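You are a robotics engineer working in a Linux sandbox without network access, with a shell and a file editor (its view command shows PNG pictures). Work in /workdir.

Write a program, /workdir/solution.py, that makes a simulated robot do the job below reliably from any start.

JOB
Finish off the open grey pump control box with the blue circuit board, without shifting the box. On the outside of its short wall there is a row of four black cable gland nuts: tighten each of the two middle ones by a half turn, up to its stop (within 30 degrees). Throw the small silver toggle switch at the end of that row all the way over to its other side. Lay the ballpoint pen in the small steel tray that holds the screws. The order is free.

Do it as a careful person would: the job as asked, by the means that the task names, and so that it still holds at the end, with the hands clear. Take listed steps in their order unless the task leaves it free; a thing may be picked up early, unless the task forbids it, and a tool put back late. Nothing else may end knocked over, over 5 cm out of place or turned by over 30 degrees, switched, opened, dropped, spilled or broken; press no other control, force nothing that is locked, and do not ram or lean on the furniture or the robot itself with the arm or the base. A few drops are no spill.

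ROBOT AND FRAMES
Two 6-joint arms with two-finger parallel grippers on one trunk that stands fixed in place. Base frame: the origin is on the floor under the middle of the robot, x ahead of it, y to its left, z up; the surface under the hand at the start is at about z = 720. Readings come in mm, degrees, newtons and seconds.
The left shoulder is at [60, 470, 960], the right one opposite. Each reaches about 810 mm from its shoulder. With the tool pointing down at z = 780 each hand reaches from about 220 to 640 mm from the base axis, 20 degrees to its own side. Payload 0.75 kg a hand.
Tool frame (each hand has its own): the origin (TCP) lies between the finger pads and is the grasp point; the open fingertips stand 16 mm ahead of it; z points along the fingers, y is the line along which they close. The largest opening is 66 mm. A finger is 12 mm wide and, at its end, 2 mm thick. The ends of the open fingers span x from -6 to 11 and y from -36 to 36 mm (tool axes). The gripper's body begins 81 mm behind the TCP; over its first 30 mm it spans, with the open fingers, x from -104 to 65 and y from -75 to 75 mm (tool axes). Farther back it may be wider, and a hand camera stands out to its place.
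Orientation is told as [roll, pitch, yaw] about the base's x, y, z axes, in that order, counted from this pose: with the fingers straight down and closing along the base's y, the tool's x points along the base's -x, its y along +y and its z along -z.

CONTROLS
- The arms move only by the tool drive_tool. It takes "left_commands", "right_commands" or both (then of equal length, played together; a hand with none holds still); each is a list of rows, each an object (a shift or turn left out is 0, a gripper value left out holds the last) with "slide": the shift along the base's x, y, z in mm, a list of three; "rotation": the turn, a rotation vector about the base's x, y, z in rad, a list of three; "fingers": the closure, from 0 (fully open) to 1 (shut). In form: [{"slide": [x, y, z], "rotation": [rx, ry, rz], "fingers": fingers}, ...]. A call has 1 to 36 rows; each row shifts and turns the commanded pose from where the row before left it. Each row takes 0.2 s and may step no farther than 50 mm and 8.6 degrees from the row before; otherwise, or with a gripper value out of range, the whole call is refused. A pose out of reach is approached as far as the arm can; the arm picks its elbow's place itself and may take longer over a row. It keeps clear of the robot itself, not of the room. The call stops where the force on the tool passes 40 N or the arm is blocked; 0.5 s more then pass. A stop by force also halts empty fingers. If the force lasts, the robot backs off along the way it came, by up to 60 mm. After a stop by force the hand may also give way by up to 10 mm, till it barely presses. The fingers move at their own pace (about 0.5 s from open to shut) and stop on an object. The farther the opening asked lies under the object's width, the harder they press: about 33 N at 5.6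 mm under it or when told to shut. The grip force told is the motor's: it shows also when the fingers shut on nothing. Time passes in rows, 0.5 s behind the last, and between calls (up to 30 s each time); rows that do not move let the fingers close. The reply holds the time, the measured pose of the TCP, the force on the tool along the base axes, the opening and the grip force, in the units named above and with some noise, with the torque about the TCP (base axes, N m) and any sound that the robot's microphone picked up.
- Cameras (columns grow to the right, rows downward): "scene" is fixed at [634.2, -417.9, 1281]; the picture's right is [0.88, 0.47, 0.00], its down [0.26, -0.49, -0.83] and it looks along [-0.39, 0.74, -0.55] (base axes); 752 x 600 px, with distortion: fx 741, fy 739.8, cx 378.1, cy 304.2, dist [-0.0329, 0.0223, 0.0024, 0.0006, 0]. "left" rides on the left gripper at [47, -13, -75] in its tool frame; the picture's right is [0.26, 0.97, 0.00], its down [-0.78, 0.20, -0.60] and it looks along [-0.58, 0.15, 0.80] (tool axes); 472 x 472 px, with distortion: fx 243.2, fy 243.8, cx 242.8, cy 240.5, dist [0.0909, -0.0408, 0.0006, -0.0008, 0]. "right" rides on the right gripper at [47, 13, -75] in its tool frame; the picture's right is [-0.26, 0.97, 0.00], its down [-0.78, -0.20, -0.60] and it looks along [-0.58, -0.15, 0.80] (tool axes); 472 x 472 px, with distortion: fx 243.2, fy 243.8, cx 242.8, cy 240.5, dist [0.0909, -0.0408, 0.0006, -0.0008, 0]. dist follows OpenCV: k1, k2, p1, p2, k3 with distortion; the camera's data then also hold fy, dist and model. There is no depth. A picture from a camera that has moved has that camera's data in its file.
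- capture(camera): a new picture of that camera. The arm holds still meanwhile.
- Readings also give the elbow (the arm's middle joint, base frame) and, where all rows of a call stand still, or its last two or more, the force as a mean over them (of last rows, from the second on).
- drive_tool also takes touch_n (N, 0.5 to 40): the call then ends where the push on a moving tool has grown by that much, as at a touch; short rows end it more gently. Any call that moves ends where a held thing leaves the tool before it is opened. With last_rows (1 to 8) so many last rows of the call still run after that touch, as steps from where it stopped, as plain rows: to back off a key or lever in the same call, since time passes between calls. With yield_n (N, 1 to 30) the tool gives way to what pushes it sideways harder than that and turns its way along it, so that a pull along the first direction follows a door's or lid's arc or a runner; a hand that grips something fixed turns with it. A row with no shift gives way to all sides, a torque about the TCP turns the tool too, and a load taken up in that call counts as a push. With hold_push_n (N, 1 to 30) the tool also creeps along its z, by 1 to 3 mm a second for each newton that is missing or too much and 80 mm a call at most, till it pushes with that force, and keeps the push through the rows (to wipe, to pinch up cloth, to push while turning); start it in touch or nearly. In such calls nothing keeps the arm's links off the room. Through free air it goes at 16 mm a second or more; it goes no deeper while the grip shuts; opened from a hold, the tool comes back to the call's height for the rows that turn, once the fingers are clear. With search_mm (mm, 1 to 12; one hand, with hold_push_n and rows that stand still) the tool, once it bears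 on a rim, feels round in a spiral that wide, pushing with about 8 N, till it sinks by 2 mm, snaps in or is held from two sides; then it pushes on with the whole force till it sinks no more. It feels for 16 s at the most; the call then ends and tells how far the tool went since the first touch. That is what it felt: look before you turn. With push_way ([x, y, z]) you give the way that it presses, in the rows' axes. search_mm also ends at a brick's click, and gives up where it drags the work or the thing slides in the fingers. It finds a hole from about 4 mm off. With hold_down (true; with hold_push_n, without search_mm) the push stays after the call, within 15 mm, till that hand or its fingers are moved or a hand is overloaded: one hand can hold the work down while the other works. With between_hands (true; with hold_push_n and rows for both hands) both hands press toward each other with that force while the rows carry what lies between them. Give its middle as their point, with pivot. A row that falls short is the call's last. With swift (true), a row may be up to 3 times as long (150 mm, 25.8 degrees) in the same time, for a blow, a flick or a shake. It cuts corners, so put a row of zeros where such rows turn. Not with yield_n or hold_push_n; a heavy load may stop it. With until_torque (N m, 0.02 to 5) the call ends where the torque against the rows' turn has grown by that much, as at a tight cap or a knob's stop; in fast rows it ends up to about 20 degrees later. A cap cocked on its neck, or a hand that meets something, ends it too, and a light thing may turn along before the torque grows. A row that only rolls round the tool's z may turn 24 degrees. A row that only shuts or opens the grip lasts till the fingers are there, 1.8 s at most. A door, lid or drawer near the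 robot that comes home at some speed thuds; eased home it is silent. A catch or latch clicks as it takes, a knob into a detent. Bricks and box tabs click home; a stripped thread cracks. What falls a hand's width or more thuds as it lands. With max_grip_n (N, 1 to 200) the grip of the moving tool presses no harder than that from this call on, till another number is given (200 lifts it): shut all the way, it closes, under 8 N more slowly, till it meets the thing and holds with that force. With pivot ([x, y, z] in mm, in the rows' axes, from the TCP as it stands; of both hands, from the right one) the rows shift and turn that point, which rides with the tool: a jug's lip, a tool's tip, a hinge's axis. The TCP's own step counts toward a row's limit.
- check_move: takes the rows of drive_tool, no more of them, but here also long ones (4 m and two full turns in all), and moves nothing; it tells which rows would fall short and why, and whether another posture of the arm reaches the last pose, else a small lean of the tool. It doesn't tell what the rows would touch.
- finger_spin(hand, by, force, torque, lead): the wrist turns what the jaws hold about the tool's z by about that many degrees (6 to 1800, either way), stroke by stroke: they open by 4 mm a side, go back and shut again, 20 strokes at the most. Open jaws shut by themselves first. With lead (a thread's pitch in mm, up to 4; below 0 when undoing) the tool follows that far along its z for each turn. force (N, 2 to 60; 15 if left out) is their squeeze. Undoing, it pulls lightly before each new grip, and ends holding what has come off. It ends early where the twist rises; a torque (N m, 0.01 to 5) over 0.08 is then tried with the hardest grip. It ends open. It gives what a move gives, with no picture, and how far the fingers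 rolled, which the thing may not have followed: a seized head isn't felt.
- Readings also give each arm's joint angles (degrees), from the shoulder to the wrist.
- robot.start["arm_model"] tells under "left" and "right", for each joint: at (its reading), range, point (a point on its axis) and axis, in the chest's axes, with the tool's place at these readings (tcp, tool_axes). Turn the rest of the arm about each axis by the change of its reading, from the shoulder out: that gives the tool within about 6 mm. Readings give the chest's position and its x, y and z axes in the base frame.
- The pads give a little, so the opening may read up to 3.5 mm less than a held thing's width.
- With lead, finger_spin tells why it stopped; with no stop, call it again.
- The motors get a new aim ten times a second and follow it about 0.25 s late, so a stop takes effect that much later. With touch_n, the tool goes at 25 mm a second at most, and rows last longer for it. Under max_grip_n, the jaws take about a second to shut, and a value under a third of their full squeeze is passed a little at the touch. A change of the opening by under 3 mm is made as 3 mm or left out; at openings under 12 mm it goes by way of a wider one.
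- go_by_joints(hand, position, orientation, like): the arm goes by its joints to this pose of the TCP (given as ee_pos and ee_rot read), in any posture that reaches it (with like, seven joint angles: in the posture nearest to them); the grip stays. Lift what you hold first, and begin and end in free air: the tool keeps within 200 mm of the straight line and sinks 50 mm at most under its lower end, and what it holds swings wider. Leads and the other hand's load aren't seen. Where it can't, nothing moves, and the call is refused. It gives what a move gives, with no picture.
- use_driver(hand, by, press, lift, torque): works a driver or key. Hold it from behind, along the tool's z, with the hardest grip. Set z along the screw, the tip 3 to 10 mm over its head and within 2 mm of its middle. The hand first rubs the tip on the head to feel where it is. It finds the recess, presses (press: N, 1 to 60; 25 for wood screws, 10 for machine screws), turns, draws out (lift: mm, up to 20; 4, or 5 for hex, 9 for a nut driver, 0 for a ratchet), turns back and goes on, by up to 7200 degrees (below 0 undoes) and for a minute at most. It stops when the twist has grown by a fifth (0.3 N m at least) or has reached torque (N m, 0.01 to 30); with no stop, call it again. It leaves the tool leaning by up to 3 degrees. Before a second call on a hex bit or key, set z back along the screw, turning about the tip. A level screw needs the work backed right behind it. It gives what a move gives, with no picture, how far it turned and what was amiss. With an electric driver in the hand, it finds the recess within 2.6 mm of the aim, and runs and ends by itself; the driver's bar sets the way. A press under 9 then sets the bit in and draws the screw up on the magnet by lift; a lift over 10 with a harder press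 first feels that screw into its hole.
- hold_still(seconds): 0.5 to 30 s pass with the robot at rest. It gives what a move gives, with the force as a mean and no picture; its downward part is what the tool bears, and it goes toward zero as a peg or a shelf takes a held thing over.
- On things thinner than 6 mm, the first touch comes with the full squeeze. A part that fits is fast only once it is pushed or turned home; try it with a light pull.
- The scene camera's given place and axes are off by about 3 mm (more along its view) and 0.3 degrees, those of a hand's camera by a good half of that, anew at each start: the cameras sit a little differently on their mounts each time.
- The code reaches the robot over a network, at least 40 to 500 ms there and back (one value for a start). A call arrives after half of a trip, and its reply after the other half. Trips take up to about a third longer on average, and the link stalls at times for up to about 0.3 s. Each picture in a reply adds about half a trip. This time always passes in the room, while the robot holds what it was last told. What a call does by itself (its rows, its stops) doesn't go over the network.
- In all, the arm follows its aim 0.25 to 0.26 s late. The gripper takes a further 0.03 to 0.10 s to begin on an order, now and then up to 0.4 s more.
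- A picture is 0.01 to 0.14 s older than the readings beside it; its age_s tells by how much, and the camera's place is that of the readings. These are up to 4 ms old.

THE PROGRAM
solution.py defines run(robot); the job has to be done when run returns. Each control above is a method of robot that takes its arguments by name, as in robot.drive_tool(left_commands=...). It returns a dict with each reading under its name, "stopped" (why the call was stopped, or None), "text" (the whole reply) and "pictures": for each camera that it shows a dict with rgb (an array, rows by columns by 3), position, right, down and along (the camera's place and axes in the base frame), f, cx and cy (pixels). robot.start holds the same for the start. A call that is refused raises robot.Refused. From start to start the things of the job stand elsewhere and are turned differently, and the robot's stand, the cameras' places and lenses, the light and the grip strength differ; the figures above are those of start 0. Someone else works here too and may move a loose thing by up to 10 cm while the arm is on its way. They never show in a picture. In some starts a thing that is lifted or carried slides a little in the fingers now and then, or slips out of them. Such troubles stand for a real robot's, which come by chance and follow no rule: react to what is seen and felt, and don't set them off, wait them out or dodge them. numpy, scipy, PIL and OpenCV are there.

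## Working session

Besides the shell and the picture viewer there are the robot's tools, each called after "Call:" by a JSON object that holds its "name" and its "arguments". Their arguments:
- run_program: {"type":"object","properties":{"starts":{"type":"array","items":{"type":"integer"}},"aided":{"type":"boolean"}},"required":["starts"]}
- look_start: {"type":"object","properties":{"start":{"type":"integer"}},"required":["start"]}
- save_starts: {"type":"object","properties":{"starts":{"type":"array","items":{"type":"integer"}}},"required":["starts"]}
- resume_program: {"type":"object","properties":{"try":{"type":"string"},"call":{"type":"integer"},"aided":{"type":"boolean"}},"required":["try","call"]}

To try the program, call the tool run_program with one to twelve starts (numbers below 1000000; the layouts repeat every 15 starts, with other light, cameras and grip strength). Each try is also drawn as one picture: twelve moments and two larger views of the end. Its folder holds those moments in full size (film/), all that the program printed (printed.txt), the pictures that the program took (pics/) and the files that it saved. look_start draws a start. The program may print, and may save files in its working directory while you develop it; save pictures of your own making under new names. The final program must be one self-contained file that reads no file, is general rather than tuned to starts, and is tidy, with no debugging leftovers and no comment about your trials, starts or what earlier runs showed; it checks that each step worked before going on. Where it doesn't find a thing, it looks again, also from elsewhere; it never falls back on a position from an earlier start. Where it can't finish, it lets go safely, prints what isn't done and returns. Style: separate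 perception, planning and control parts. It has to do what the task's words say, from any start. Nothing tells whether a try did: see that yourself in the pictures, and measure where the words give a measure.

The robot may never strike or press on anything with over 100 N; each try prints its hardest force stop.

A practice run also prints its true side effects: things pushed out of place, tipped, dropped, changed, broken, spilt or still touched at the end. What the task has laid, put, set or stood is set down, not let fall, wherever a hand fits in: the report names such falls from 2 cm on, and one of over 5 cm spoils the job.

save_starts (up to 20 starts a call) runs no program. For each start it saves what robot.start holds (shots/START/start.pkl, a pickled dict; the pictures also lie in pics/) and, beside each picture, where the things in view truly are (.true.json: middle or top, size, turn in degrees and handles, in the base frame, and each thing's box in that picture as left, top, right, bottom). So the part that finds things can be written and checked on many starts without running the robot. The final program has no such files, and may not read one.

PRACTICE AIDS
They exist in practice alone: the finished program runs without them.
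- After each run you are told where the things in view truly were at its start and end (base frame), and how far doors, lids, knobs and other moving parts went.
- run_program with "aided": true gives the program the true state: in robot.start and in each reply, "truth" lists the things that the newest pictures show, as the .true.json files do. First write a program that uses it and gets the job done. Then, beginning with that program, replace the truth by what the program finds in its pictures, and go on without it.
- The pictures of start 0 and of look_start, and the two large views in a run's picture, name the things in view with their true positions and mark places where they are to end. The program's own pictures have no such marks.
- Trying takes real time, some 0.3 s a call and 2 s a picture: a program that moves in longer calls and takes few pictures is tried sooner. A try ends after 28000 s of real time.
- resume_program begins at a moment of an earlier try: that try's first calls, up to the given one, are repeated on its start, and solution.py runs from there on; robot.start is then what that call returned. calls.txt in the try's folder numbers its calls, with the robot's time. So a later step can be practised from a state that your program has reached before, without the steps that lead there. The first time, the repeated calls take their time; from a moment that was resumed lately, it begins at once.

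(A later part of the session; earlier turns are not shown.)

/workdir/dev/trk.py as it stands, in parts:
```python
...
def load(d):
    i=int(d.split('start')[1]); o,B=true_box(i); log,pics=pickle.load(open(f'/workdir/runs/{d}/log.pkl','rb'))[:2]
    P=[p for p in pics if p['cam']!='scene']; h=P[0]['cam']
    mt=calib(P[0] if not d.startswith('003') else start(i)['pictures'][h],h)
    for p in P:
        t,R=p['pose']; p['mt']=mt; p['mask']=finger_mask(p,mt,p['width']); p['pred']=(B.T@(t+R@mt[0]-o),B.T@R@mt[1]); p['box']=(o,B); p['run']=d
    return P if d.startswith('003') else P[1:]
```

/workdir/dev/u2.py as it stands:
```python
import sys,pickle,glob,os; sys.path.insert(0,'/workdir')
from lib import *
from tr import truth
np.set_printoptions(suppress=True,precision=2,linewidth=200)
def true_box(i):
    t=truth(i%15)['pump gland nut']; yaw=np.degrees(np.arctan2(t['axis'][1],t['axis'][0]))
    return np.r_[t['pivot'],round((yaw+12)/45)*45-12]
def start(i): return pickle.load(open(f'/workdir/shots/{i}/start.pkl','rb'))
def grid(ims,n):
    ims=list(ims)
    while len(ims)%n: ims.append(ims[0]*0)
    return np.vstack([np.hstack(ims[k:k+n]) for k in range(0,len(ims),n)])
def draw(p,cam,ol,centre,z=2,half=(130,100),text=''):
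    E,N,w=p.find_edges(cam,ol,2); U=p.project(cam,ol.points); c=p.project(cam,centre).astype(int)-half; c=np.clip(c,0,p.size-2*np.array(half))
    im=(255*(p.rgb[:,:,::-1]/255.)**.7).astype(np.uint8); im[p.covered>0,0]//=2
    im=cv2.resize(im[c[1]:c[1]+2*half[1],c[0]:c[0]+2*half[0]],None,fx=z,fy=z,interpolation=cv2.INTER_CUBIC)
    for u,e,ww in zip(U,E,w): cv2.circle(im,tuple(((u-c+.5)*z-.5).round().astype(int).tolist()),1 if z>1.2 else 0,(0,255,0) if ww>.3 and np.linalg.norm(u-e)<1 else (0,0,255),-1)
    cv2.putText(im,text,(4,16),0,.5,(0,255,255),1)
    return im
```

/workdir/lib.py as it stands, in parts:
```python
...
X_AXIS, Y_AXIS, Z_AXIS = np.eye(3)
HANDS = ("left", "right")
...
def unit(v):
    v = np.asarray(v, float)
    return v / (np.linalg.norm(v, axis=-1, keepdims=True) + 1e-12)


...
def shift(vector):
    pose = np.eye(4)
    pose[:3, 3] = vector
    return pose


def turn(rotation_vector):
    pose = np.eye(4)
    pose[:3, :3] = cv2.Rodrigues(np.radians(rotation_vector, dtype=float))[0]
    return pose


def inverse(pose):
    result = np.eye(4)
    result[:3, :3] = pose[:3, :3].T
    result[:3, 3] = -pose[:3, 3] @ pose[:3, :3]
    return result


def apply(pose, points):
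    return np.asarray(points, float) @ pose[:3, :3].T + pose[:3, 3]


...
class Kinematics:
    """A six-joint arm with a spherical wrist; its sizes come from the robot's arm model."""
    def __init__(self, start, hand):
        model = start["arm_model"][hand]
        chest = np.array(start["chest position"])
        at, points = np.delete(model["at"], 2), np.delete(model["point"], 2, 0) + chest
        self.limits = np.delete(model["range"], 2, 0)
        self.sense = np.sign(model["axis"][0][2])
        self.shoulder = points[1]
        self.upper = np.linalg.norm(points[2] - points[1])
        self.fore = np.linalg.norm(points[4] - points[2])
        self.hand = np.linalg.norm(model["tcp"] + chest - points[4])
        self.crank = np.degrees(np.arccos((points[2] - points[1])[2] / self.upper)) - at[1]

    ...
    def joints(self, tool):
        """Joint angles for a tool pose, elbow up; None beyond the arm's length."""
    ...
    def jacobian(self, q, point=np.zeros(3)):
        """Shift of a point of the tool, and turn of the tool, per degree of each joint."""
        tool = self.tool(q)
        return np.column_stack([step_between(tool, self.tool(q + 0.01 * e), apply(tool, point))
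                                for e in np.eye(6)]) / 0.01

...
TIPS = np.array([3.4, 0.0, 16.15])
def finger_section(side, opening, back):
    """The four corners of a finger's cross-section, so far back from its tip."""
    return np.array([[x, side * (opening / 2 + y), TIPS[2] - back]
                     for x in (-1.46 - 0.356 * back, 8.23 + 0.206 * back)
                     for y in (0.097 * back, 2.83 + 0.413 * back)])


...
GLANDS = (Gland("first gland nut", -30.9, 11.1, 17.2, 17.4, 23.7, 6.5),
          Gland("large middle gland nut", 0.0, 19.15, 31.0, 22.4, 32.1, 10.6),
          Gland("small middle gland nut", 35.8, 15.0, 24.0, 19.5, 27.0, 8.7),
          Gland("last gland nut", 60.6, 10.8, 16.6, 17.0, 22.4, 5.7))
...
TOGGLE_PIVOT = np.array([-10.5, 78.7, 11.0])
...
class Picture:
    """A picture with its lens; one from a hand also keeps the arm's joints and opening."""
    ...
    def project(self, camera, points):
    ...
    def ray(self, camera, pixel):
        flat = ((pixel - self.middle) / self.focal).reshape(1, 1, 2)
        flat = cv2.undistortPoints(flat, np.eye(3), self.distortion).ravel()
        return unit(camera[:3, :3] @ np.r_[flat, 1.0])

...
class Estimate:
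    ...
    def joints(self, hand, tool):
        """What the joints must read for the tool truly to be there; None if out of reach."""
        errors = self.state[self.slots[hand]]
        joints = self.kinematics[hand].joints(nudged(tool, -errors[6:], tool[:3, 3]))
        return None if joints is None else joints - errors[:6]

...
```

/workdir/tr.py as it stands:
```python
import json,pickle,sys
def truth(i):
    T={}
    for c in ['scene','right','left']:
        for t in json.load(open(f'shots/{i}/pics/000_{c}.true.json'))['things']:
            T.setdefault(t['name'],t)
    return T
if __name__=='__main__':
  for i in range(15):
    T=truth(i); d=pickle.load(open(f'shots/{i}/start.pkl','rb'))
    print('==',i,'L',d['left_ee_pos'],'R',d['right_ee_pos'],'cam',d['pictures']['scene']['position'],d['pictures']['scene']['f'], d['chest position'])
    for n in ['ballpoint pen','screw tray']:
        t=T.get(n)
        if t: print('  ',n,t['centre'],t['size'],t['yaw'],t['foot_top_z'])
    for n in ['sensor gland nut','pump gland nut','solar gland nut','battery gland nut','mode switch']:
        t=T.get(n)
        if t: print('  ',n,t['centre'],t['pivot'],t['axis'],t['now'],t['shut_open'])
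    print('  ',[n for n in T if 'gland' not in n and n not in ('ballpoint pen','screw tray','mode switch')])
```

Call:
{"name": "run_program", "arguments": {"starts": [6,3], "aided": true}}

```text
start 6: the program ran to its end; ended at 1004 s after 241 calls; force stops 0; side effects: none; picture: runs/008_start6/film.png
truly, at the start (base frame, mm): ballpoint pen middle [223.0, -68.0, 724.0], turned 53.0 degrees; screw tray middle [345.0, 100.0, 728.0], turned -178.0 degrees; pump gland nut middle [530.0, -166.0, 767.0], turned to 0.0 degrees (shut 0.0, open 180.0); solar gland nut middle [561.0, -148.0, 767.0], turned to 0.0 degrees (shut 0.0, open 180.0); mode switch middle [595.0, -121.0, 784.0], turned to -25.0 degrees (shut -25.0, open 25.0); knurled cover screw middle [342.0, 90.0, 728.0], turned -130.0 degrees; knurled cover screw middle [343.0, 67.0, 728.0], turned -130.0 degrees; knurled cover screw middle [341.0, 113.0, 728.0], turned -130.0 degrees; knurled cover screw middle [340.0, 136.0, 728.0], turned -130.0 degrees; sensor gland nut middle [506.0, -186.0, 767.0], turned to 0.0 degrees (shut 0.0, open 180.0); minus array plug middle [440.0, -199.0, 729.0], turned 127.0 degrees; TANK terminal screw middle [542.0, -247.0, 766.0], turned to 0.0 degrees (shut 0.0, open 360.0); speed knob middle [552.0, -285.0, 773.0], turned to 0.0 degrees (shut 0.0, open 270.0); COM2 terminal screw middle [550.0, -242.0, 766.0], turned to 0.0 degrees (shut 0.0, open 360.0); plus array plug middle [246.0, -346.0, 729.0], turned -45.0 degrees; COM1 terminal screw middle [558.0, -236.0, 766.0], turned to 0.0 degrees (shut 0.0, open 360.0)
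truly, at the end (base frame, mm): ballpoint pen middle [223.0, -68.0, 724.0], turned 53.0 degrees; screw tray middle [345.0, 100.0, 728.0], turned -178.0 degrees; pump gland nut middle [530.0, -166.0, 767.0], turned to 0.0 degrees (shut 0.0, open 180.0); solar gland nut middle [561.0, -148.0, 767.0], turned to 0.0 degrees (shut 0.0, open 180.0); mode switch middle [595.0, -121.0, 784.0], turned to -25.0 degrees (shut -25.0, open 25.0); fuse carrier middle [335.0, -653.0, 799.0], turned -135.0 degrees; plus array plug middle [246.0, -346.0, 729.0], turned -45.0 degrees; P+ fork lug middle [191.0, -481.0, 724.0], turned 69.0 degrees; terminal screwdriver middle [219.0, -554.0, 732.0], turned -43.0 degrees; isolator switch middle [238.0, -702.0, 794.0], turned to 0.0 degrees (shut 0.0, open 90.0); control box cover middle [504.0, -464.0, 731.0], turned -145.0 degrees; speed knob middle [552.0, -285.0, 773.0], turned to 0.0 degrees (shut 0.0, open 270.0); timer knob middle [570.0, -312.0, 773.0], turned to 0.0 degrees (shut 0.0, open 270.0); TANK terminal screw middle [542.0, -247.0, 766.0], turned to 0.0 degrees (shut 0.0, open 360.0); minus array plug middle [440.0, -199.0, 729.0], turned 127.0 degrees; red array lead middle [68.0, -553.0, 723.0]
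truly, parts that move: pump gland nut turns from 0 (shut) to 180 (open) degrees: 0 at the start, 0 to 0 on the way, 0 at the end; solar gland nut turns from 0 (shut) to 180 (open) degrees: 0 at the start, 0 to 0 on the way, 0 at the end; mode switch turns from -25 (shut) to 25 (open) degrees: -25 at the start, -25 to -25 on the way, -25 at the end; sensor gland nut turns from 0 (shut) to 180 (open) degrees: 0 at the start, 0 to 0 on the way, 0 at the end; TANK terminal screw turns from 0 (shut) to 360 (open) degrees: 0 at the start, 0 to 0 on the way, 0 at the end; speed knob turns from 0 (shut) to 270 (open) degrees: 0 at the start, 0 to 0 on the way, 0 at the end; COM2 terminal screw turns from 0 (shut) to 360 (open) degrees: 0 at the start, 0 to 0 on the way, 0 at the end; COM1 terminal screw turns from 0 (shut) to 360 (open) degrees: 0 at the start, 0 to 0 on the way, 0 at the end

start 3: the program ran to its end; ended at 1013 s after 241 calls; force stops 0; side effects: none; picture: runs/008_start3/film.png
truly, at the start (base frame, mm): ballpoint pen middle [269.0, -158.0, 724.0], turned -24.0 degrees; screw tray middle [264.0, 174.0, 728.0], turned -150.0 degrees; pump gland nut middle [542.0, 57.0, 767.0], turned to 0.0 degrees (shut 0.0, open 180.0); solar gland nut middle [552.0, 92.0, 767.0], turned to 0.0 degrees (shut 0.0, open 180.0); mode switch middle [556.0, 135.0, 784.0], turned to -25.0 degrees (shut -25.0, open 25.0); minus array plug middle [501.0, -30.0, 729.0], turned 171.0 degrees; sensor gland nut middle [539.0, 26.0, 767.0], turned to 0.0 degrees (shut 0.0, open 180.0); black array lead middle [467.0, 332.0, 723.0]; plus array plug middle [468.0, -271.0, 729.0], turned 0.0 degrees; W fork lug middle [498.0, 405.0, 724.0], turned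 -33.0 degrees; knurled cover screw middle [277.0, 143.0, 728.0], turned -102.0 degrees; battery gland nut middle [559.0, 116.0, 767.0], turned to 0.0 degrees (shut 0.0, open 180.0); TANK terminal screw middle [608.0, 9.0, 766.0], turned to 0.0 degrees (shut 0.0, open 360.0); V fork lug middle [530.0, 405.0, 724.0], turned -27.0 degrees; COM2 terminal screw middle [610.0, 18.0, 766.0], turned to 0.0 degrees (shut 0.0, open 360.0); knurled cover screw middle [255.0, 183.0, 728.0], turned -102.0 degrees
truly, at the end (base frame, mm): ballpoint pen middle [269.0, -158.0, 724.0], turned -24.0 degrees; screw tray middle [264.0, 174.0, 728.0], turned -150.0 degrees; pump gland nut middle [542.0, 57.0, 767.0], turned to 0.0 degrees (shut 0.0, open 180.0); solar gland nut middle [552.0, 92.0, 767.0], turned to 0.0 degrees (shut 0.0, open 180.0); mode switch middle [556.0, 135.0, 784.0], turned to -25.0 degrees (shut -25.0, open 25.0); black array lead middle [467.0, 332.0, 723.0]; W fork lug middle [498.0, 405.0, 724.0], turned -33.0 degrees; red array lead middle [490.0, -543.0, 723.0]; knurled cover screw middle [243.0, 203.0, 728.0], turned -102.0 degrees; plus array plug middle [468.0, -271.0, 729.0], turned 0.0 degrees; V fork lug middle [530.0, 405.0, 724.0], turned -27.0 degrees; P+ fork lug middle [525.0, -405.0, 724.0], turned 114.0 degrees; knurled cover screw middle [255.0, 183.0, 728.0], turned -102.0 degrees; U fork lug middle [562.0, 405.0, 724.0], turned -22.0 degrees; knurled cover screw middle [266.0, 163.0, 728.0], turned -102.0 degrees
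truly, parts that move: pump gland nut turns from 0 (shut) to 180 (open) degrees: 0 at the start, 0 to 0 on the way, 0 at the end; solar gland nut turns from 0 (shut) to 180 (open) degrees: 0 at the start, 0 to 0 on the way, 0 at the end; mode switch turns from -25 (shut) to 25 (open) degrees: -25 at the start, -25 to -25 on the way, -25 at the end; sensor gland nut turns from 0 (shut) to 180 (open) degrees: 0 at the start, 0 to 0 on the way, 0 at the end; battery gland nut turns from 0 (shut) to 180 (open) degrees: 0 at the start, 0 to 0 on the way, 0 at the end; TANK terminal screw turns from 0 (shut) to 360 (open) degrees: 0 at the start, 0 to 0 on the way, 0 at the end; COM2 terminal screw turns from 0 (shut) to 360 (open) degrees: 0 at the start, 0 to 0 on the way, 0 at the end; B+ terminal screw turns from 0 (shut) to 360 (open) degrees: 0 at the start, 0 to 0 on the way, 0 at the end
```

```bash
cd /workdir && cat > t14.py <<'EOF'
import sys; sys.path.insert(0,'dev')
from u2 import *
from scipy.optimize import least_squares
for r in ('008_start6','008_start3'):
    L,s=pickle.load(open(f'runs/{r}/log.pkl','rb'))
    for h in HANDS:
        K=Kinematics(s,h); D=[l for l in L if l['h']==h and l['tag'][0]=='r']; F=[l for l in L if l['h']==h and isinstance(l['tag'],str)]
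        print('==',r,h,'first',F[0]['q'],'zero',F[1]['q']-F[0]['q'],[l['stop'] for l in L if l['stop']])
        def lev(q):
            w=-K.jacobian(q,np.array([0,0,-K.hand]))[2]; t=-K.jacobian(q)[2]-w; x=-K.jacobian(q,np.array([-200,0,-K.hand]))[2]-w
            e=np.zeros(6); e[1]=K.upper*np.sin(np.radians(q[1]+K.crank))*np.pi/180
            return np.array([e,w,t,x])
        LV=np.array([lev(l['q']) for l in D]); H=np.array([l['tag'][2] for l in D]); Q=np.array([l['q'] for l in D])
        def sag(p,LV): return p[12:18]*np.einsum('i,nij->nj',[p[18],p[19],1,p[20]],LV)
        def res(p):
            aim=np.array([K.joints(shift(p[:3])@l['A']@turn(p[3:6])) for l in D])
            return (Q-aim-sag(p,LV)+H*p[6:12])
        o=least_squares(lambda p:np.r_[res(p).ravel(),.01*p[12]],np.r_[np.zeros(12),np.full(6,.1),1,1,0]); p=o.x
        print('dp',p[:3],'dr',p[3:6],'band',p[6:12],'c',p[12:18].round(3).tolist(),'m',p[18:]); print('rms',res(p).std(0),'mean',res(p).mean(0))
        print('start sag',F[0]['q']-K.joints(shift(p[:3])@F[0]['A']@turn(p[3:6])),'model',sag(p,lev(F[0]['q'])[None])[0])
EOF
python t14.py | tr -s ' '
```

```text
== 008_start6 left first [60.78 19.62 63.48 0.09 97.78 60.6 ] zero [-0.02 0.01 -0.01 0.09 -0.01 0. ] []
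dp [-1.04 0.76 8.22] dr [ 1.09 -0.6 0.12] band [0.11 1.12 0.47 0.18 0.22 0.08] c [-0.0, 0.049, 0.014, 0.094, 0.14, -0.304] m [-1.37 4.04 -0.22]
rms [0.11 0.22 0.32 0.21 0.22 0.27] mean [-0.05 -0. 0. -0. 0.03 -0. ]
start sag [-0.05 1.03 0.01 -0.01 0.23 -0.02] model [-0. 1.36 0.29 -0.06 -0.06 -0. ]
== 008_start6 right first [39.4 2.54 86.56 -0.1 91.45 39.3 ] zero [0.01 0. 0.01 0. 0.01 0. ] []
dp [-2.71 -0.32 8.62] dr [-0.66 -0.7 -0.13] band [0.13 1.16 0.35 0.14 0.2 0.11] c [-0.0, 0.055, 0.003, 0.098, 0.115, 0.056] m [0.7 3.24 0.27]
rms [0.13 0.25 0.33 0.25 0.25 0.29] mean [-0.02 0. -0. 0.03 0.05 0. ]
start sag [-0.17 0.99 0.41 -0.11 -0.44 -0.14] model [-0. 1.25 0.05 0.06 0.08 -0. ]
== 008_start3 left first [29.17 7.74 86.1 -0.01 86.88 29. ] zero [-0. 0. 0.01 -0. 0.01 -0. ] []
dp [-0.42 0.96 7.12] dr [ 0.53 -0.93 0.01] band [0.13 1.12 0.48 0.16 0.25 0.04] c [-0.0, 0.066, 0.018, 0.109, 0.069, -0.993] m [-0.02 2.78 -0.04]
rms [0.09 0.19 0.22 0.21 0.19 0.24] mean [ 0.03 0. -0. -0. 0.04 0. ]
start sag [0.09 0.93 0.11 0.03 0.02 0.02] model [-0. 1.26 0.25 -0.01 -0.01 -0. ]
== 008_start3 right first [53.98 26.63 67.5 -0.11 86.69 53.9 ] zero [ 0.01 -0.03 0.09 0. -0.09 0. ] []
dp [-1.02 -0.11 11.14] dr [-1.08 -0.84 -0.01] band [0.16 1.14 0.51 0.17 0.27 0.12] c [-0.0, 0.038, 0.011, 0.112, 0.052, -0.015] m [0.61 4.64 0.25]
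rms [0.09 0.17 0.23 0.18 0.19 0.25] mean [ 0.04 0. -0. -0.03 -0.05 -0. ]
start sag [-0.09 1.37 -0.1 0.02 0.11 -0.16] model [-0. 1.6 0.28 0.08 0.02 0. ]
```

```bash
cd /workdir && cat > t15.py <<'EOF'
import sys; sys.path.insert(0,'dev')
from u2 import *
from scipy.optimize import least_squares
S=[]
for r in ('008_start6','008_start3'):
    L,s=pickle.load(open(f'runs/{r}/log.pkl','rb'))
    for h in HANDS:
        K=Kinematics(s,h); D=[l for l in L if l['h']==h and l['tag'][0]=='r']; F=[l for l in L if l['h']==h and isinstance(l['tag'],str)]
        def lev(q):
            w=-K.jacobian(q,np.array([0,0,-K.hand]))[2]; t=-K.jacobian(q)[2]-w; x=-K.jacobian(q,np.array([-200,0,-K.hand]))[2]-w
            e=np.zeros(6); e[1]=K.upper*np.sin(np.radians(q[1]+K.crank))*np.pi/180
            return np.array([e,w,t,x])
        S.append((K,D,np.array([lev(l['q']) for l in D]),np.array([l['tag'][2] for l in D]),np.array([l['q'] for l in D]),F,lev(F[0]['q'])))
def sag(p,LV): return p[6:12]*np.einsum('i,nij->nj',[p[12],1,p[13],p[14]],LV)
def res(p,k):
    K,D,LV,H,Q,_,_=S[k]; o=p[15+6*k:]
    aim=np.array([K.joints(shift(o[:3])@l['A']@turn(o[3:6])) for l in D])
    return (Q-aim-sag(p,LV)+H*p[:6])
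for simple in (0,1):
  o=least_squares(lambda p:np.r_[np.concatenate([res(p,k).ravel() for k in range(4)]),.01*p[6],simple*100*p[12],simple*100*p[14],simple*100*p[11]],np.r_[np.zeros(6),np.full(6,.2),0,.3,0,np.zeros(24)]); p=o.x
  print('band',p[:6],'c',p[6:12].round(3).tolist(),'m',p[12:15],o.cost)
  for k in range(4):
    K,D,LV,H,Q,F,l0=S[k]; R=res(p,k); C=np.array([K.jacobian(q)@r for q,r in zip(Q,R)]); oo=p[15+6*k:]
    print(' joint',R.std(0),'pairdiff',(R[::2]-R[1::2]).std(0)/1.414,'cart',C.std(0),'pairdiff',(C[::2]-C[1::2]).std(0)/1.414)
    print('   start',F[0]['q']-K.joints(shift(oo[:3])@F[0]['A']@turn(oo[3:6]))-sag(p,l0[None])[0])
print(np.corrcoef(np.vstack([res(p,k) for k in range(4)]).T))
# does the force reading tell the motor's lead?
for k in range(4):
    K,D,LV,H,Q,F,l0=S[k]; R=res(p,k)
    TQ=np.array([K.jacobian(l['q']).T@np.r_[l['F']*180/np.pi/1000,l['T']] for l in D])
    print('torque*heading',(TQ*H).mean(0),(TQ*H).std(0),'corr',np.array([np.corrcoef(TQ[:,j]-H[:,j]*(TQ*H).mean(0)[j],R[:,j])[0,1] for j in range(6)]))
L=pickle.load(open('runs/007_start6/log.pkl','rb')); K=S[1][0]; q0=L[0]['aim']
for j in (1,2):
    print(j,' '.join('%.2f:%.1f'%(l['aim'][j]-l['q'][j],(K.jacobian(l['q']).T@np.r_[l['F']*180/np.pi/1000,l['T']])[j]) for l in L if l['tag'][1]==j))
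EOF
python t15.py | tr -s ' '
```

```text
band [0.14 1.14 0.45 0.16 0.24 0.09] c [0.0, 0.179, 0.043, 0.338, 0.297, -2017.172] m [ 0.03 0.31 -0. ] 45.11960018020969
 joint [0.12 0.22 0.31 0.23 0.22 0.28] pairdiff [0.11 0.2 0.3 0.23 0.19 0.27] cart [0.83 0.85 1.36 0.14 0.14 0.14] pairdiff [0.76 0.76 1.39 0.16 0.15 0.13]
 start [-0.07 -0.33 -0.26 0. 0.22 -0.04]
 joint [0.13 0.25 0.35 0.26 0.25 0.3 ] pairdiff [0.1 0.26 0.32 0.24 0.21 0.23] cart [0.92 0.94 1.95 0.19 0.17 0.13] pairdiff [0.62 0.69 1.75 0.17 0.19 0.13]
 start [-0.16 -0.29 0.28 -0.12 -0.45 -0.14]
 joint [0.09 0.19 0.22 0.21 0.19 0.24] pairdiff [0.08 0.23 0.22 0.22 0.16 0.25] cart [0.69 0.67 1.33 0.15 0.13 0.15] pairdiff [0.56 0.62 1.69 0.18 0.13 0.14]
 start [ 0.08 -0.32 -0.13 0.03 0.04 0.03]
 joint [0.1 0.17 0.24 0.19 0.2 0.26] pairdiff [0.07 0.19 0.21 0.18 0.2 0.23] cart [0.62 0.72 1.14 0.15 0.17 0.16] pairdiff [0.59 0.44 1.46 0.16 0.19 0.16]
 start [-0.09 -0.18 -0.33 0. 0.11 -0.14]
band [0.14 1.14 0.45 0.16 0.24 0.09] c [0.0, 0.182, 0.042, 0.35, 0.311, 0.0] m [0. 0.3 0. ] 45.415231303889364
 joint [0.12 0.22 0.31 0.23 0.22 0.29] pairdiff [0.11 0.2 0.3 0.23 0.19 0.27] cart [0.83 0.85 1.36 0.14 0.14 0.15] pairdiff [0.76 0.76 1.39 0.16 0.15 0.13]
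 start [-0.08 -0.33 -0.26 0. 0.22 -0.04]
 joint [0.13 0.25 0.35 0.26 0.25 0.3 ] pairdiff [0.1 0.26 0.32 0.24 0.21 0.24] cart [0.92 0.94 1.95 0.19 0.17 0.14] pairdiff [0.62 0.69 1.75 0.17 0.19 0.13]
 start [-0.15 -0.3 0.28 -0.12 -0.44 -0.14]
 joint [0.09 0.19 0.22 0.21 0.19 0.25] pairdiff [0.08 0.23 0.22 0.22 0.16 0.25] cart [0.69 0.68 1.33 0.15 0.13 0.15] pairdiff [0.56 0.62 1.69 0.18 0.13 0.14]
 start [ 0.08 -0.32 -0.13 0.03 0.05 0.03]
 joint [0.1 0.17 0.24 0.19 0.2 0.26] pairdiff [0.07 0.19 0.21 0.18 0.2 0.23] cart [0.62 0.73 1.14 0.15 0.17 0.16] pairdiff [0.59 0.44 1.46 0.16 0.19 0.16]
 start [-0.09 -0.18 -0.34 0. 0.12 -0.14]
[[ 1. 0.01 0.01 -0.3 0.19 0.5 ]
 [ 0.01 1. -0.58 0.03 0.31 -0.01]
 [ 0.01 -0.58 1. -0.17 -0.73 0.13]
 [-0.3 0.03 -0.17 1. 0.11 -0.72]
 [ 0.19 0.31 -0.73 0.11 1. -0.03]
 [ 0.5 -0.01 0.13 -0.72 -0.03 1. ]]
torque*heading [-1.21 0.22 -4.68 0.13 3.24 -0.07] [1.45 1.34 1.28 0.46 1.2 0.05] corr [ 0. -0.12 -0.14 -0.1 0.11 0.12]
torque*heading [-1.27 -0.11 -4.14 0.1 2.98 -0.07] [1.24 1.35 1.32 0.33 1.2 0.04] corr [ 0.06 -0.07 -0.17 -0.31 0.15 0.22]
torque*heading [-1.18 0.13 -4.43 0.14 3.07 -0.05] [1.42 1.33 1.29 0.39 1.12 0.05] corr [ 0.17 -0.23 0.08 0.02 -0.09 -0.03]
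torque*heading [-1.59 0.55 -5.15 0.15 3.39 -0.08] [1.44 1.47 1.42 0.48 1.27 0.05] corr [ 0.1 -0.23 0.11 -0.08 -0.01 0.25]
1 0.51:-1.6 0.76:-2.3 0.73:-1.6 0.38:-1.0 0.53:-1.4 0.56:-1.5 0.39:-0.7 0.25:-1.0 -0.25:-0.3 -0.77:1.4 -1.25:1.3 -1.76:2.7 -2.25:4.4 -2.33:3.5 -2.42:3.7 -2.11:2.6 -1.90:2.3 -2.08:2.9 -2.21:3.3 -2.03:3.6 -2.09:2.8 -2.02:3.4 -1.75:2.4 -1.21:1.7 -0.68:0.7 -0.18:-0.9 0.32:-1.8 0.32:-1.9 0.47:-1.8 0.50:-2.0
2 -1.05:-1.3 -0.92:-1.6 -1.03:-1.6 -1.38:-1.7 -1.16:-1.1 -1.37:-1.8 -1.26:-2.0 -1.37:0.2 -1.62:2.0 -1.43:1.1 -1.69:-0.4 -1.93:2.4 -1.91:2.8 -1.94:3.2 -1.90:2.5 -2.12:1.6 -2.10:2.9 -2.33:2.2 -2.50:2.5 -2.05:2.9 -2.22:2.1 -1.87:2.6 -1.56:1.4 -1.28:-0.9 -1.12:-1.1 -1.10:0.0 -1.01:-2.0 -0.89:-1.6 -1.14:-1.7 -1.19:-2.0
```

```bash
cd /workdir && cat >> dev/u2.py <<'EOF'
def unpack(d):
    p=Picture.__new__(Picture); p.__dict__.update(d); p.rgb=p.rgb.astype(np.float32); p.grey=p.rgb.mean(2); return p
def crop(p,cam,centre,z=3,half=(90,75),gamma=.55,text='',pts=None):
    c=p.project(cam,np.array(centre,float)).astype(int)-half; c=np.clip(c,0,p.size-2*np.array(half))
    im=(255*(p.rgb[:,:,::-1]/255.)**gamma).astype(np.uint8)
    im=cv2.resize(im[c[1]:c[1]+2*half[1],c[0]:c[0]+2*half[0]],None,fx=z,fy=z,interpolation=cv2.INTER_CUBIC)
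    for k,P in enumerate(pts or []):
        for u in p.project(cam,P): cv2.circle(im,tuple(((u-c+.5)*z-.5).round().astype(int).tolist()),1 if z>1.5 else 0,[(0,255,0),(0,0,255),(255,200,0),(255,0,255)][k%4],-1)
    cv2.putText(im,text,(4,16),0,.5,(0,255,255),1)
    return im
EOF
cat > t16.py <<'EOF'
import sys; sys.path.insert(0,'dev')
from u2 import *
ims=[]
for r,ks in (('006_start3',(1,7,19)),('006_start6',(1,7,19))):
    L=pickle.load(open(f'runs/{r}/log.pkl','rb'))
    for k in ks: ims.append(crop(unpack(L[k][0]),L[k][1],[-15,25,0],z=1.6,half=(140,190),text=f'{r} {k}'))
cv2.imwrite('v/a.png',grid(ims,3))
EOF
python t16.py
```

```text
(no output)
```

View /workdir/v/a.png

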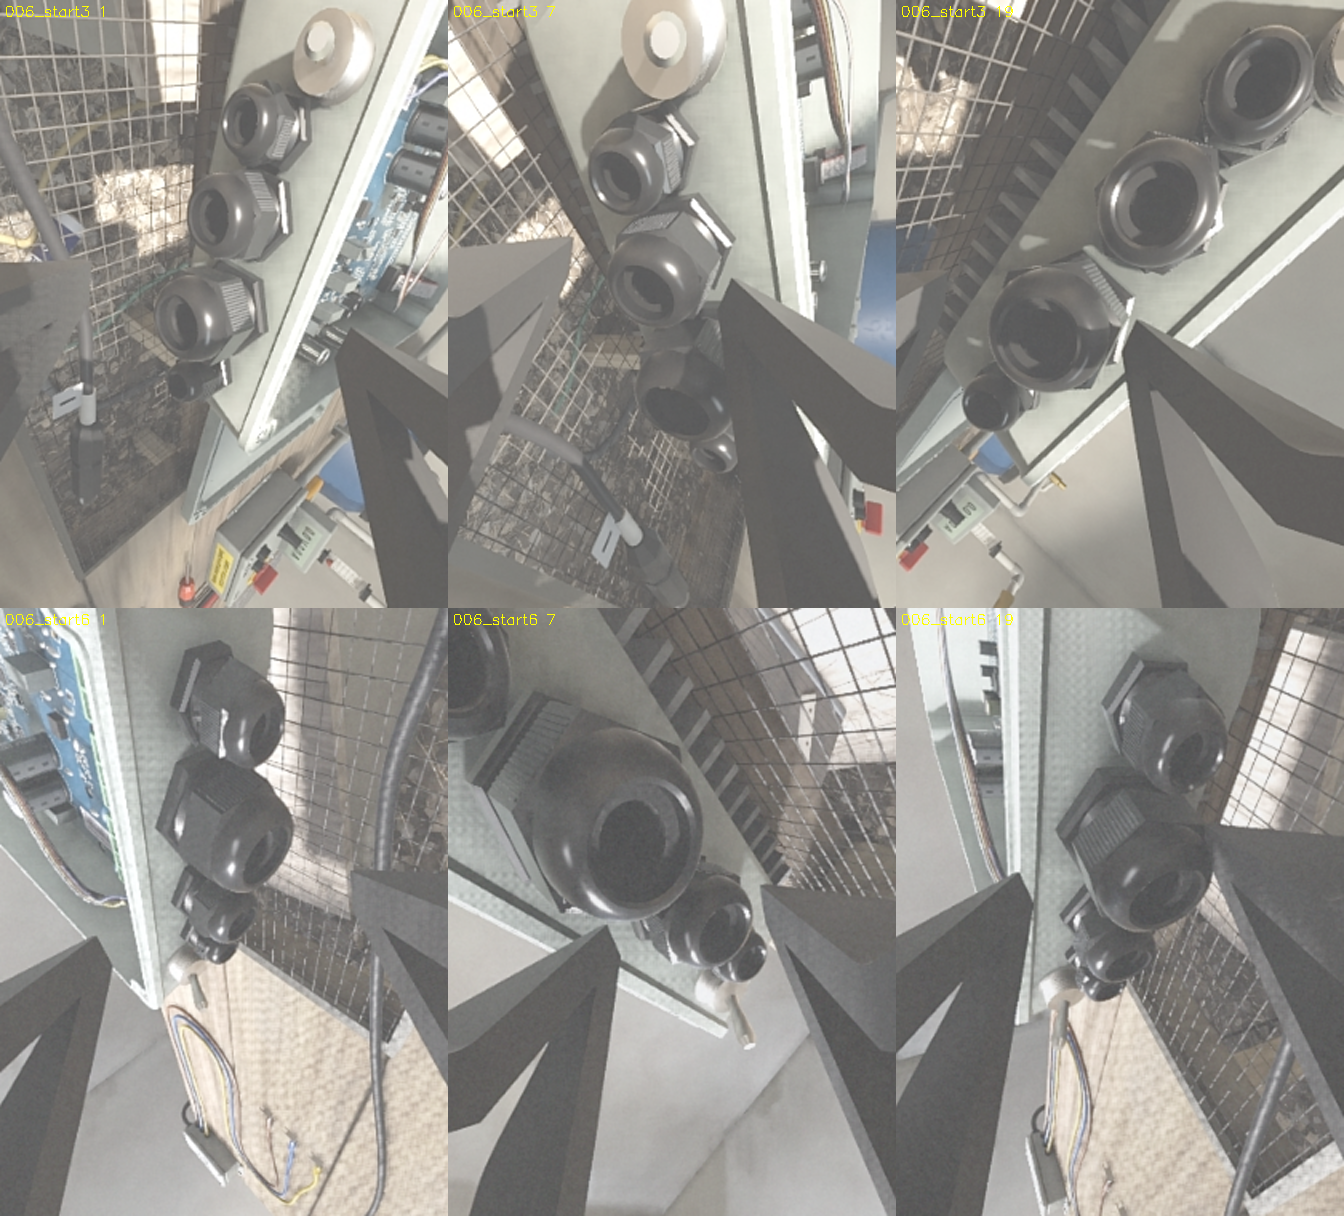

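```bash
cd /workdir && cat > t17.py <<'EOF'
import sys; sys.path.insert(0,'dev')
from u2 import *
np.set_printoptions(suppress=True,precision=0,linewidth=200)
def nut_tool(g,theta,out,el,az,side):
    z=(turn(Z_AXIS*az)@turn(Y_AXIS*el))[:3,0]; n=turn(X_AXIS*theta)[:3,2]; x=side*unit(np.cross(n,z))
    P=shift([-out,g.y,0]); P[:3,:3]=np.c_[x,np.cross(z,x),z]
    return P@shift(-TIPS)
def fingers(op):
    P=[]
    for s in (-1,1):
        for b in np.r_[np.arange(0,36,2),45,55]:
            c=finger_section(s,op,b)
            for i,j in ((0,1),(1,3),(3,2),(2,0)): P.append(np.linspace(c[i],c[j],5)[:-1])
    return np.vstack(P)
BODY=np.vstack([list(itertools.product(*b)) for b in (((-28,28),(-75,75),(-103,-81)),((-108,-35),(-22,22),(-135,-95)))])
def gd(g,P):
    out=-P[:,0]; r=np.hypot(P[:,1]-g.y,P[:,2]); bends=np.radians(np.linspace(0,90,12))
    prof=np.vstack([np.c_[np.linspace(0,4.3,3),np.full(3,g.flange_radius)],np.c_[np.linspace(8.4,g.hex_end,12),np.full(12,g.flats*.577)],np.c_[g.hex_end+(g.length-g.hex_end)*np.sin(bends),g.nose_radius+(g.flats/2-g.nose_radius)*np.cos(bends)]])
    dr=r[:,None]-prof[:,1]; dx=np.abs(out[:,None]-prof[:,0])-.6
    return (np.hypot(np.maximum(dr,0),np.maximum(dx,0))+np.where(dx<0,np.minimum(dr,0),0)).min()
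ths=np.arange(-50,61,10); print('theta',ths)
for g,out in ((GLANDS[1],18.5),(GLANDS[2],16.5)):
    for side in (-1,1):
      for az in ((0,10,20,28) if side<0 else (-10,0,28)):
        for el in ((20,25) if az>10 else (23,)):
            T=[nut_tool(g,t,out,el,az,side) for t in ths]
            c=lambda op:np.array([min(gd(o,apply(t,fingers(op))) for o in GLANDS if o is not g) for t in T])
            print(g.y,side,az,el,'shut',c(g.flats+2),'open',c(g.flats+13),'bench',np.array([apply(t,BODY)[:,2].min()+47 for t in T]))
EOF
python t17.py | tr -d '.' | tr -s ' '
```

```text
theta [-50 -40 -30 -20 -10 0 10 20 30 40 50 60]
00 -1 0 23 shut [ 3 7 10 13 17 20 17 14 11 7 4 2] open [ 2 6 10 15 19 22 19 15 11 7 3 -1] bench [-3 6 11 10 12 16 13 12 14 19 25 33]
00 -1 10 23 shut [ 3 7 10 13 16 20 18 14 11 7 3 1] open [ 3 7 11 14 18 22 20 16 12 8 3 -1] bench [-1 9 11 10 12 16 13 12 15 19 26 35]
00 -1 20 20 shut [ 1 5 8 11 14 17 17 14 10 7 3 -1] open [ 1 5 9 13 16 20 21 17 12 8 3 -2] bench [-5 5 4 4 6 10 7 6 8 13 20 30]
00 -1 20 25 shut [ 1 4 7 10 13 17 18 14 10 7 3 -2] open [ 1 4 8 12 16 20 21 16 12 7 3 -2] bench [ 7 17 15 14 16 20 17 17 19 24 32 42]
00 -1 28 20 shut [ 0 3 6 8 11 14 17 14 10 6 2 -2] open [ 0 3 7 11 14 18 21 17 13 8 3 -2] bench [-1 5 4 4 6 10 7 6 8 13 21 31]
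00 -1 28 25 shut [-1 2 5 8 11 14 17 14 10 6 2 -2] open [-1 3 6 10 13 17 21 18 13 8 3 -3] bench [11 16 15 15 16 20 17 17 19 24 33 44]
00 1 -10 23 shut [ 3 7 11 14 18 19 16 13 10 6 2 0] open [ 2 7 11 16 20 22 18 14 10 6 2 -3] bench [26 19 15 12 13 16 12 10 11 9 -1 -8]
00 1 0 23 shut [ 4 8 11 14 17 20 17 13 10 7 4 2] open [ 3 7 11 15 19 22 19 15 11 7 3 -1] bench [ 25 19 14 12 13 16 12 10 11 6 -3 -10]
00 1 28 20 shut [-3 1 3 6 9 12 15 12 8 4 0 -4] open [-3 1 5 9 12 16 20 15 11 6 1 -4] bench [ 13 9 7 6 7 10 6 4 5 -1 -12 -19]
00 1 28 25 shut [-4 0 3 6 9 12 15 12 8 4 0 -4] open [-4 1 4 8 11 15 19 16 11 6 0 -4] bench [23 19 17 17 17 20 16 14 15 8 -2 -8]
358 -1 0 23 shut [ 0 3 6 8 11 14 11 9 6 4 1 -1] open [-1 2 6 9 13 16 14 10 7 3 -0 -4] bench [-3 6 11 10 12 16 13 12 14 19 25 33]
358 -1 10 23 shut [-2 0 4 7 9 12 12 9 6 3 -1 -4] open [-5 -0 4 7 11 14 14 10 6 3 -2 -6] bench [-1 9 11 10 12 16 13 12 15 19 26 35]
358 -1 20 20 shut [-8 -3 1 3 6 9 10 7 4 1 -3 -7] open [-8 -4 1 4 7 11 13 9 5 1 -3 -8] bench [-5 5 4 4 6 10 7 6 8 13 20 30]
358 -1 20 25 shut [-9 -4 0 3 5 8 11 8 4 1 -3 -6] open [-10 -5 -0 3 7 11 14 10 6 1 -3 -8] bench [ 7 17 15 14 16 20 17 17 19 24 32 42]
358 -1 28 20 shut [-12 -7 -3 0 2 5 8 6 3 -0 -4 -9] open [-12 -7 -3 1 4 8 11 9 5 0 -4 -9] bench [-1 5 4 4 6 10 7 6 8 13 21 31]
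358 -1 28 25 shut [-13 -9 -4 -0 2 5 8 7 3 0 -4 -8] open [-13 -9 -4 0 3 7 11 10 6 1 -4 -9] bench [11 16 15 15 16 20 17 17 19 24 33 44]
358 1 -10 23 shut [ 0 3 6 9 12 13 10 8 5 3 -0 -3] open [-0 4 7 10 14 16 13 10 6 3 -0 -4] bench [26 19 15 12 13 16 12 10 11 9 -1 -8]
358 1 0 23 shut [-0 2 5 8 11 13 11 8 5 2 0 -1] open [-3 1 5 9 12 16 13 9 6 2 -2 -5] bench [ 25 19 14 12 13 16 12 10 11 6 -3 -10]
358 1 28 20 shut [-14 -12 -8 -5 -1 2 5 3 -0 -3 -7 -12] open [-14 -12 -8 -3 1 5 9 7 2 -3 -8 -12] bench [ 13 9 7 6 7 10 6 4 5 -1 -12 -19]
358 1 28 25 shut [-14 -13 -10 -5 -1 2 5 4 0 -3 -7 -11] open [-14 -13 -10 -4 1 4 8 8 3 -2 -7 -11] bench [23 19 17 17 17 20 16 14 15 8 -2 -8]
```

```bash
cd /workdir && cat > t18.py <<'EOF'
import sys; sys.path.insert(0,'dev')
from u2 import *
s=start(3); p=Picture('scene',s['pictures']['scene']); C=p.told_pose
def at(u,ax,v):
    r=p.ray(C,np.array(u,float)); return C[:3,3]+r*(v-C[ax,3])/r[ax]
print(at((0,372),2,833),at((380,252),2,833),at((600,184),2,833))
x=at((380,252),2,833)[0]; print(at((0,407),0,x),at((400,279),0,x),'bench edge',at((0,437),2,720),at((450,288),2,720))
ims=[]
def lever(a,L,r):
    d=np.array([-np.cos(np.radians(a)),0,np.sin(np.radians(a))]); n=np.cross(d,Y_AXIS); t=np.radians(np.arange(0,360,30))
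    return np.vstack([TOGGLE_PIVOT+d*l+r*(np.outer(np.cos(t),n)+np.outer(np.sin(t),Y_AXIS)) for l in (L,)]+[TOGGLE_PIVOT+d*np.arange(0,L,5)[:,None]])
for r,ks in (('006_start3',(1,13,16)),('005_start3',(1,4,17)),('006_start6',(0,1,3))):
    L=pickle.load(open(f'runs/{r}/log.pkl','rb'))
    for k in ks: ims.append(crop(unpack(L[k][0]),L[k][1],TOGGLE_PIVOT+[-8,0,3],z=4,half=(50,35),gamma=.8,text=f'{r} {k}',pts=[lever(25,22,2.8)]))
cv2.imwrite('v/a.png',grid(ims,3))
EOF
python t18.py
```

```text
[ 177.67 -370.84  833.  ] [172.45  90.87 833.  ] [169.64 443.45 833.  ]
[ 172.45 -388.83  776.82] [172.45 120.88 775.57] bench edge [ 163.33 -406.69  720.  ] [165.12 206.56 720.  ]
```

View /workdir/v/a.png

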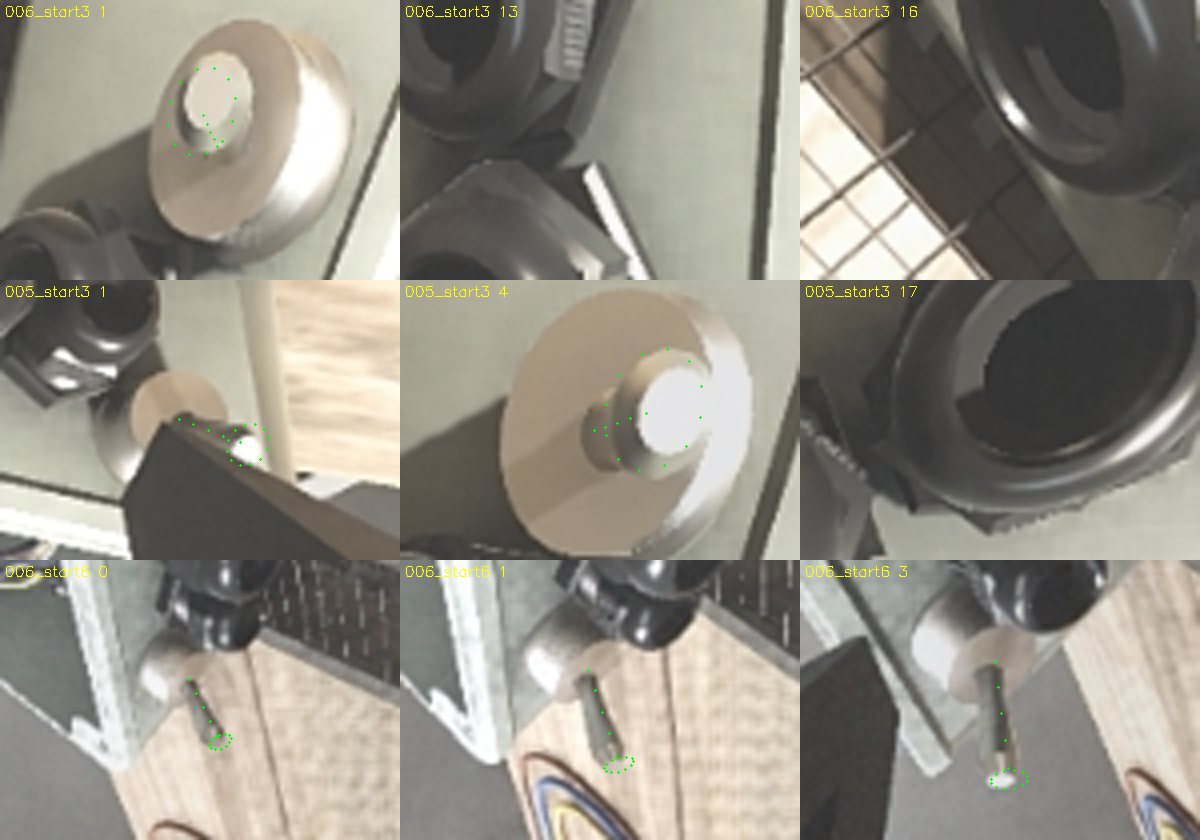

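```bash
cd /workdir && cat > t19.py <<'EOF'
import sys; sys.path.insert(0,'dev')
from u2 import *
np.set_printoptions(precision=0)
ims=[]
for i in range(15):
    T=truth(i); b=true_box(i); B=shift(b[:3])@turn(Z_AXIS*b[3]); s=start(i)
    print(i,*[(T[n]['centre'][:2],T[n]['yaw'],apply(inverse(B),T[n]['centre'])[:2].round().tolist()) for n in ('ballpoint pen','screw tray')],s['pictures']['scene']['position'])
    ims.append(cv2.putText(cv2.resize(np.ascontiguousarray(s['pictures']['scene']['rgb'][:,:,::-1]),(376,300),interpolation=cv2.INTER_AREA),str(i),(4,18),0,.6,(0,255,255),2))
cv2.imwrite('v/a.png',grid(ims,4))
EOF
python t19.py | sed 's/\.0//g'
```

```text
0 ([414, 47], 154, [-192, -47]) ([382, 266], 27, [-269, 161]) [ 634. -418. 1281.]
1 ([379, -136], 147, [-150, -174]) ([338, 103], 121, [-240, 51]) [ 461.  905. 1532.]
2 ([327, 12], -173, [-221, -89]) ([354, 229], -28, [-240, 129]) [ 520. -407. 1395.]
3 ([269, -158], -24, [-243, -267]) ([264, 174], -150, [-317, 56]) [ 840. -234. 1438.]
4 ([564, -188], 41, [-240, -291]) ([319, 46], -167, [-318, 39]) [1036.   19. 1438.]
5 ([378, -176], 139, [-192, -224]) ([382, -39], -20, [-216, -89]) [ 685.  861. 1448.]
6 ([223, -68], 53, [-270, -204]) ([345, 100], -178, [-344, -10]) [ 839. -266. 1423.]
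7 ([250, -7], -112, [-303, -75]) ([281, 183], 31, [-312, 118]) [ 686. -357. 1368.]
8 ([282, 59], -16, [-344, -85]) ([506, 45], 121, [-210, 95]) [-110. -369. 1399.]
9 ([284, -172], -23, [-197, -170]) ([275, 100], -78, [-262, 95]) [ 983.  395. 1600.]
10 ([351, -136], 103, [-216, -239]) ([418, 122], 1, [-204, 27]) [ 829. -159. 1492.]
11 ([284, -137], -65, [-243, -195]) ([247, 62], 113, [-320, -8]) [ 854. -208. 1383.]
12 ([356, -64], 74, [-226, -168]) ([350, 91], 61, [-264, -17]) [ 855.  238. 1420.]
13 ([227, -241], -59, [-298, -211]) ([361, 92], 126, [-236, 143]) [ 773.  314. 1356.]
14 ([252, -107], -17, [-280, -172]) ([252, 58], -16, [-315, -11]) [ 822.  152. 1475.]
```

View /workdir/v/a.png

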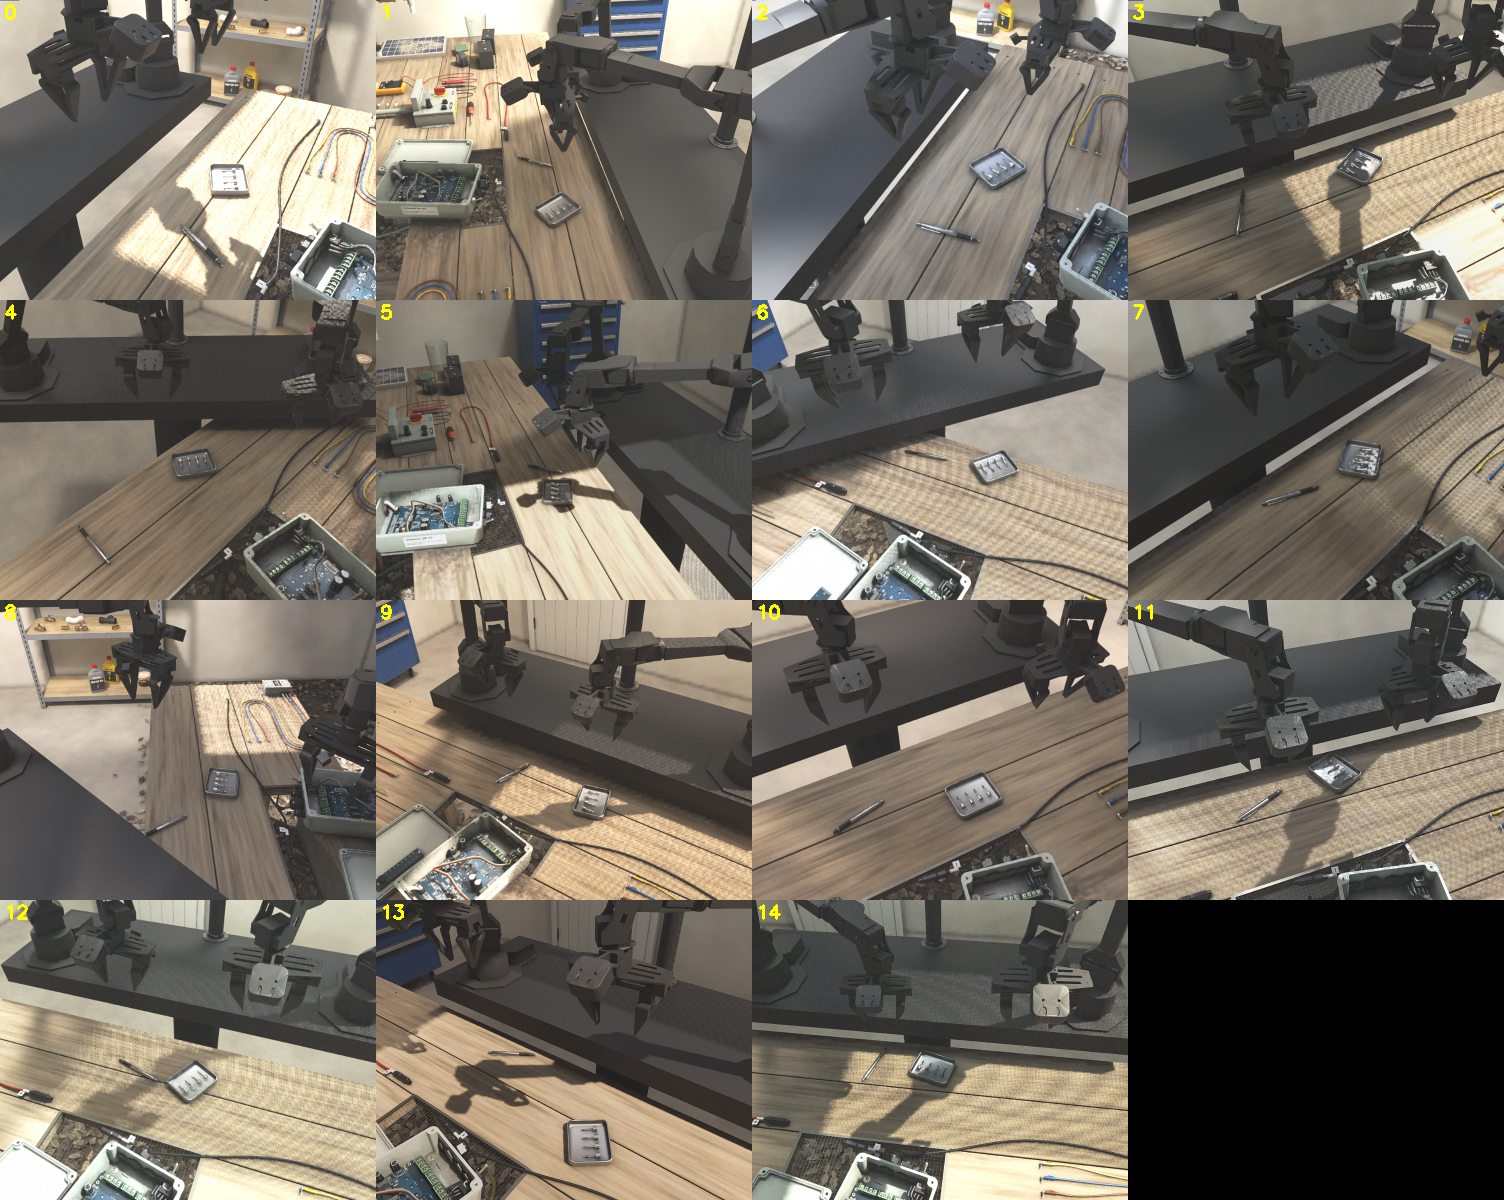

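```bash
cd /workdir && cat > t19.py <<'EOF'
import sys; sys.path.insert(0,'dev')
from u2 import *
ims=[]
for i in (0,3,4,6,7,8,9,11,13,14):
    s=start(i)
    for h in HANDS:
        ims.append(cv2.putText(cv2.resize(np.ascontiguousarray(s['pictures'][h]['rgb'][::-1,::-1,::-1]),(300,300),interpolation=cv2.INTER_AREA)[:230].copy(),f'{i}{h[0]}',(4,18),0,.6,(0,255,255),2))
cv2.imwrite('v/a.png',grid(ims,4))
EOF
python t19.py
```

```text
(no output)
```

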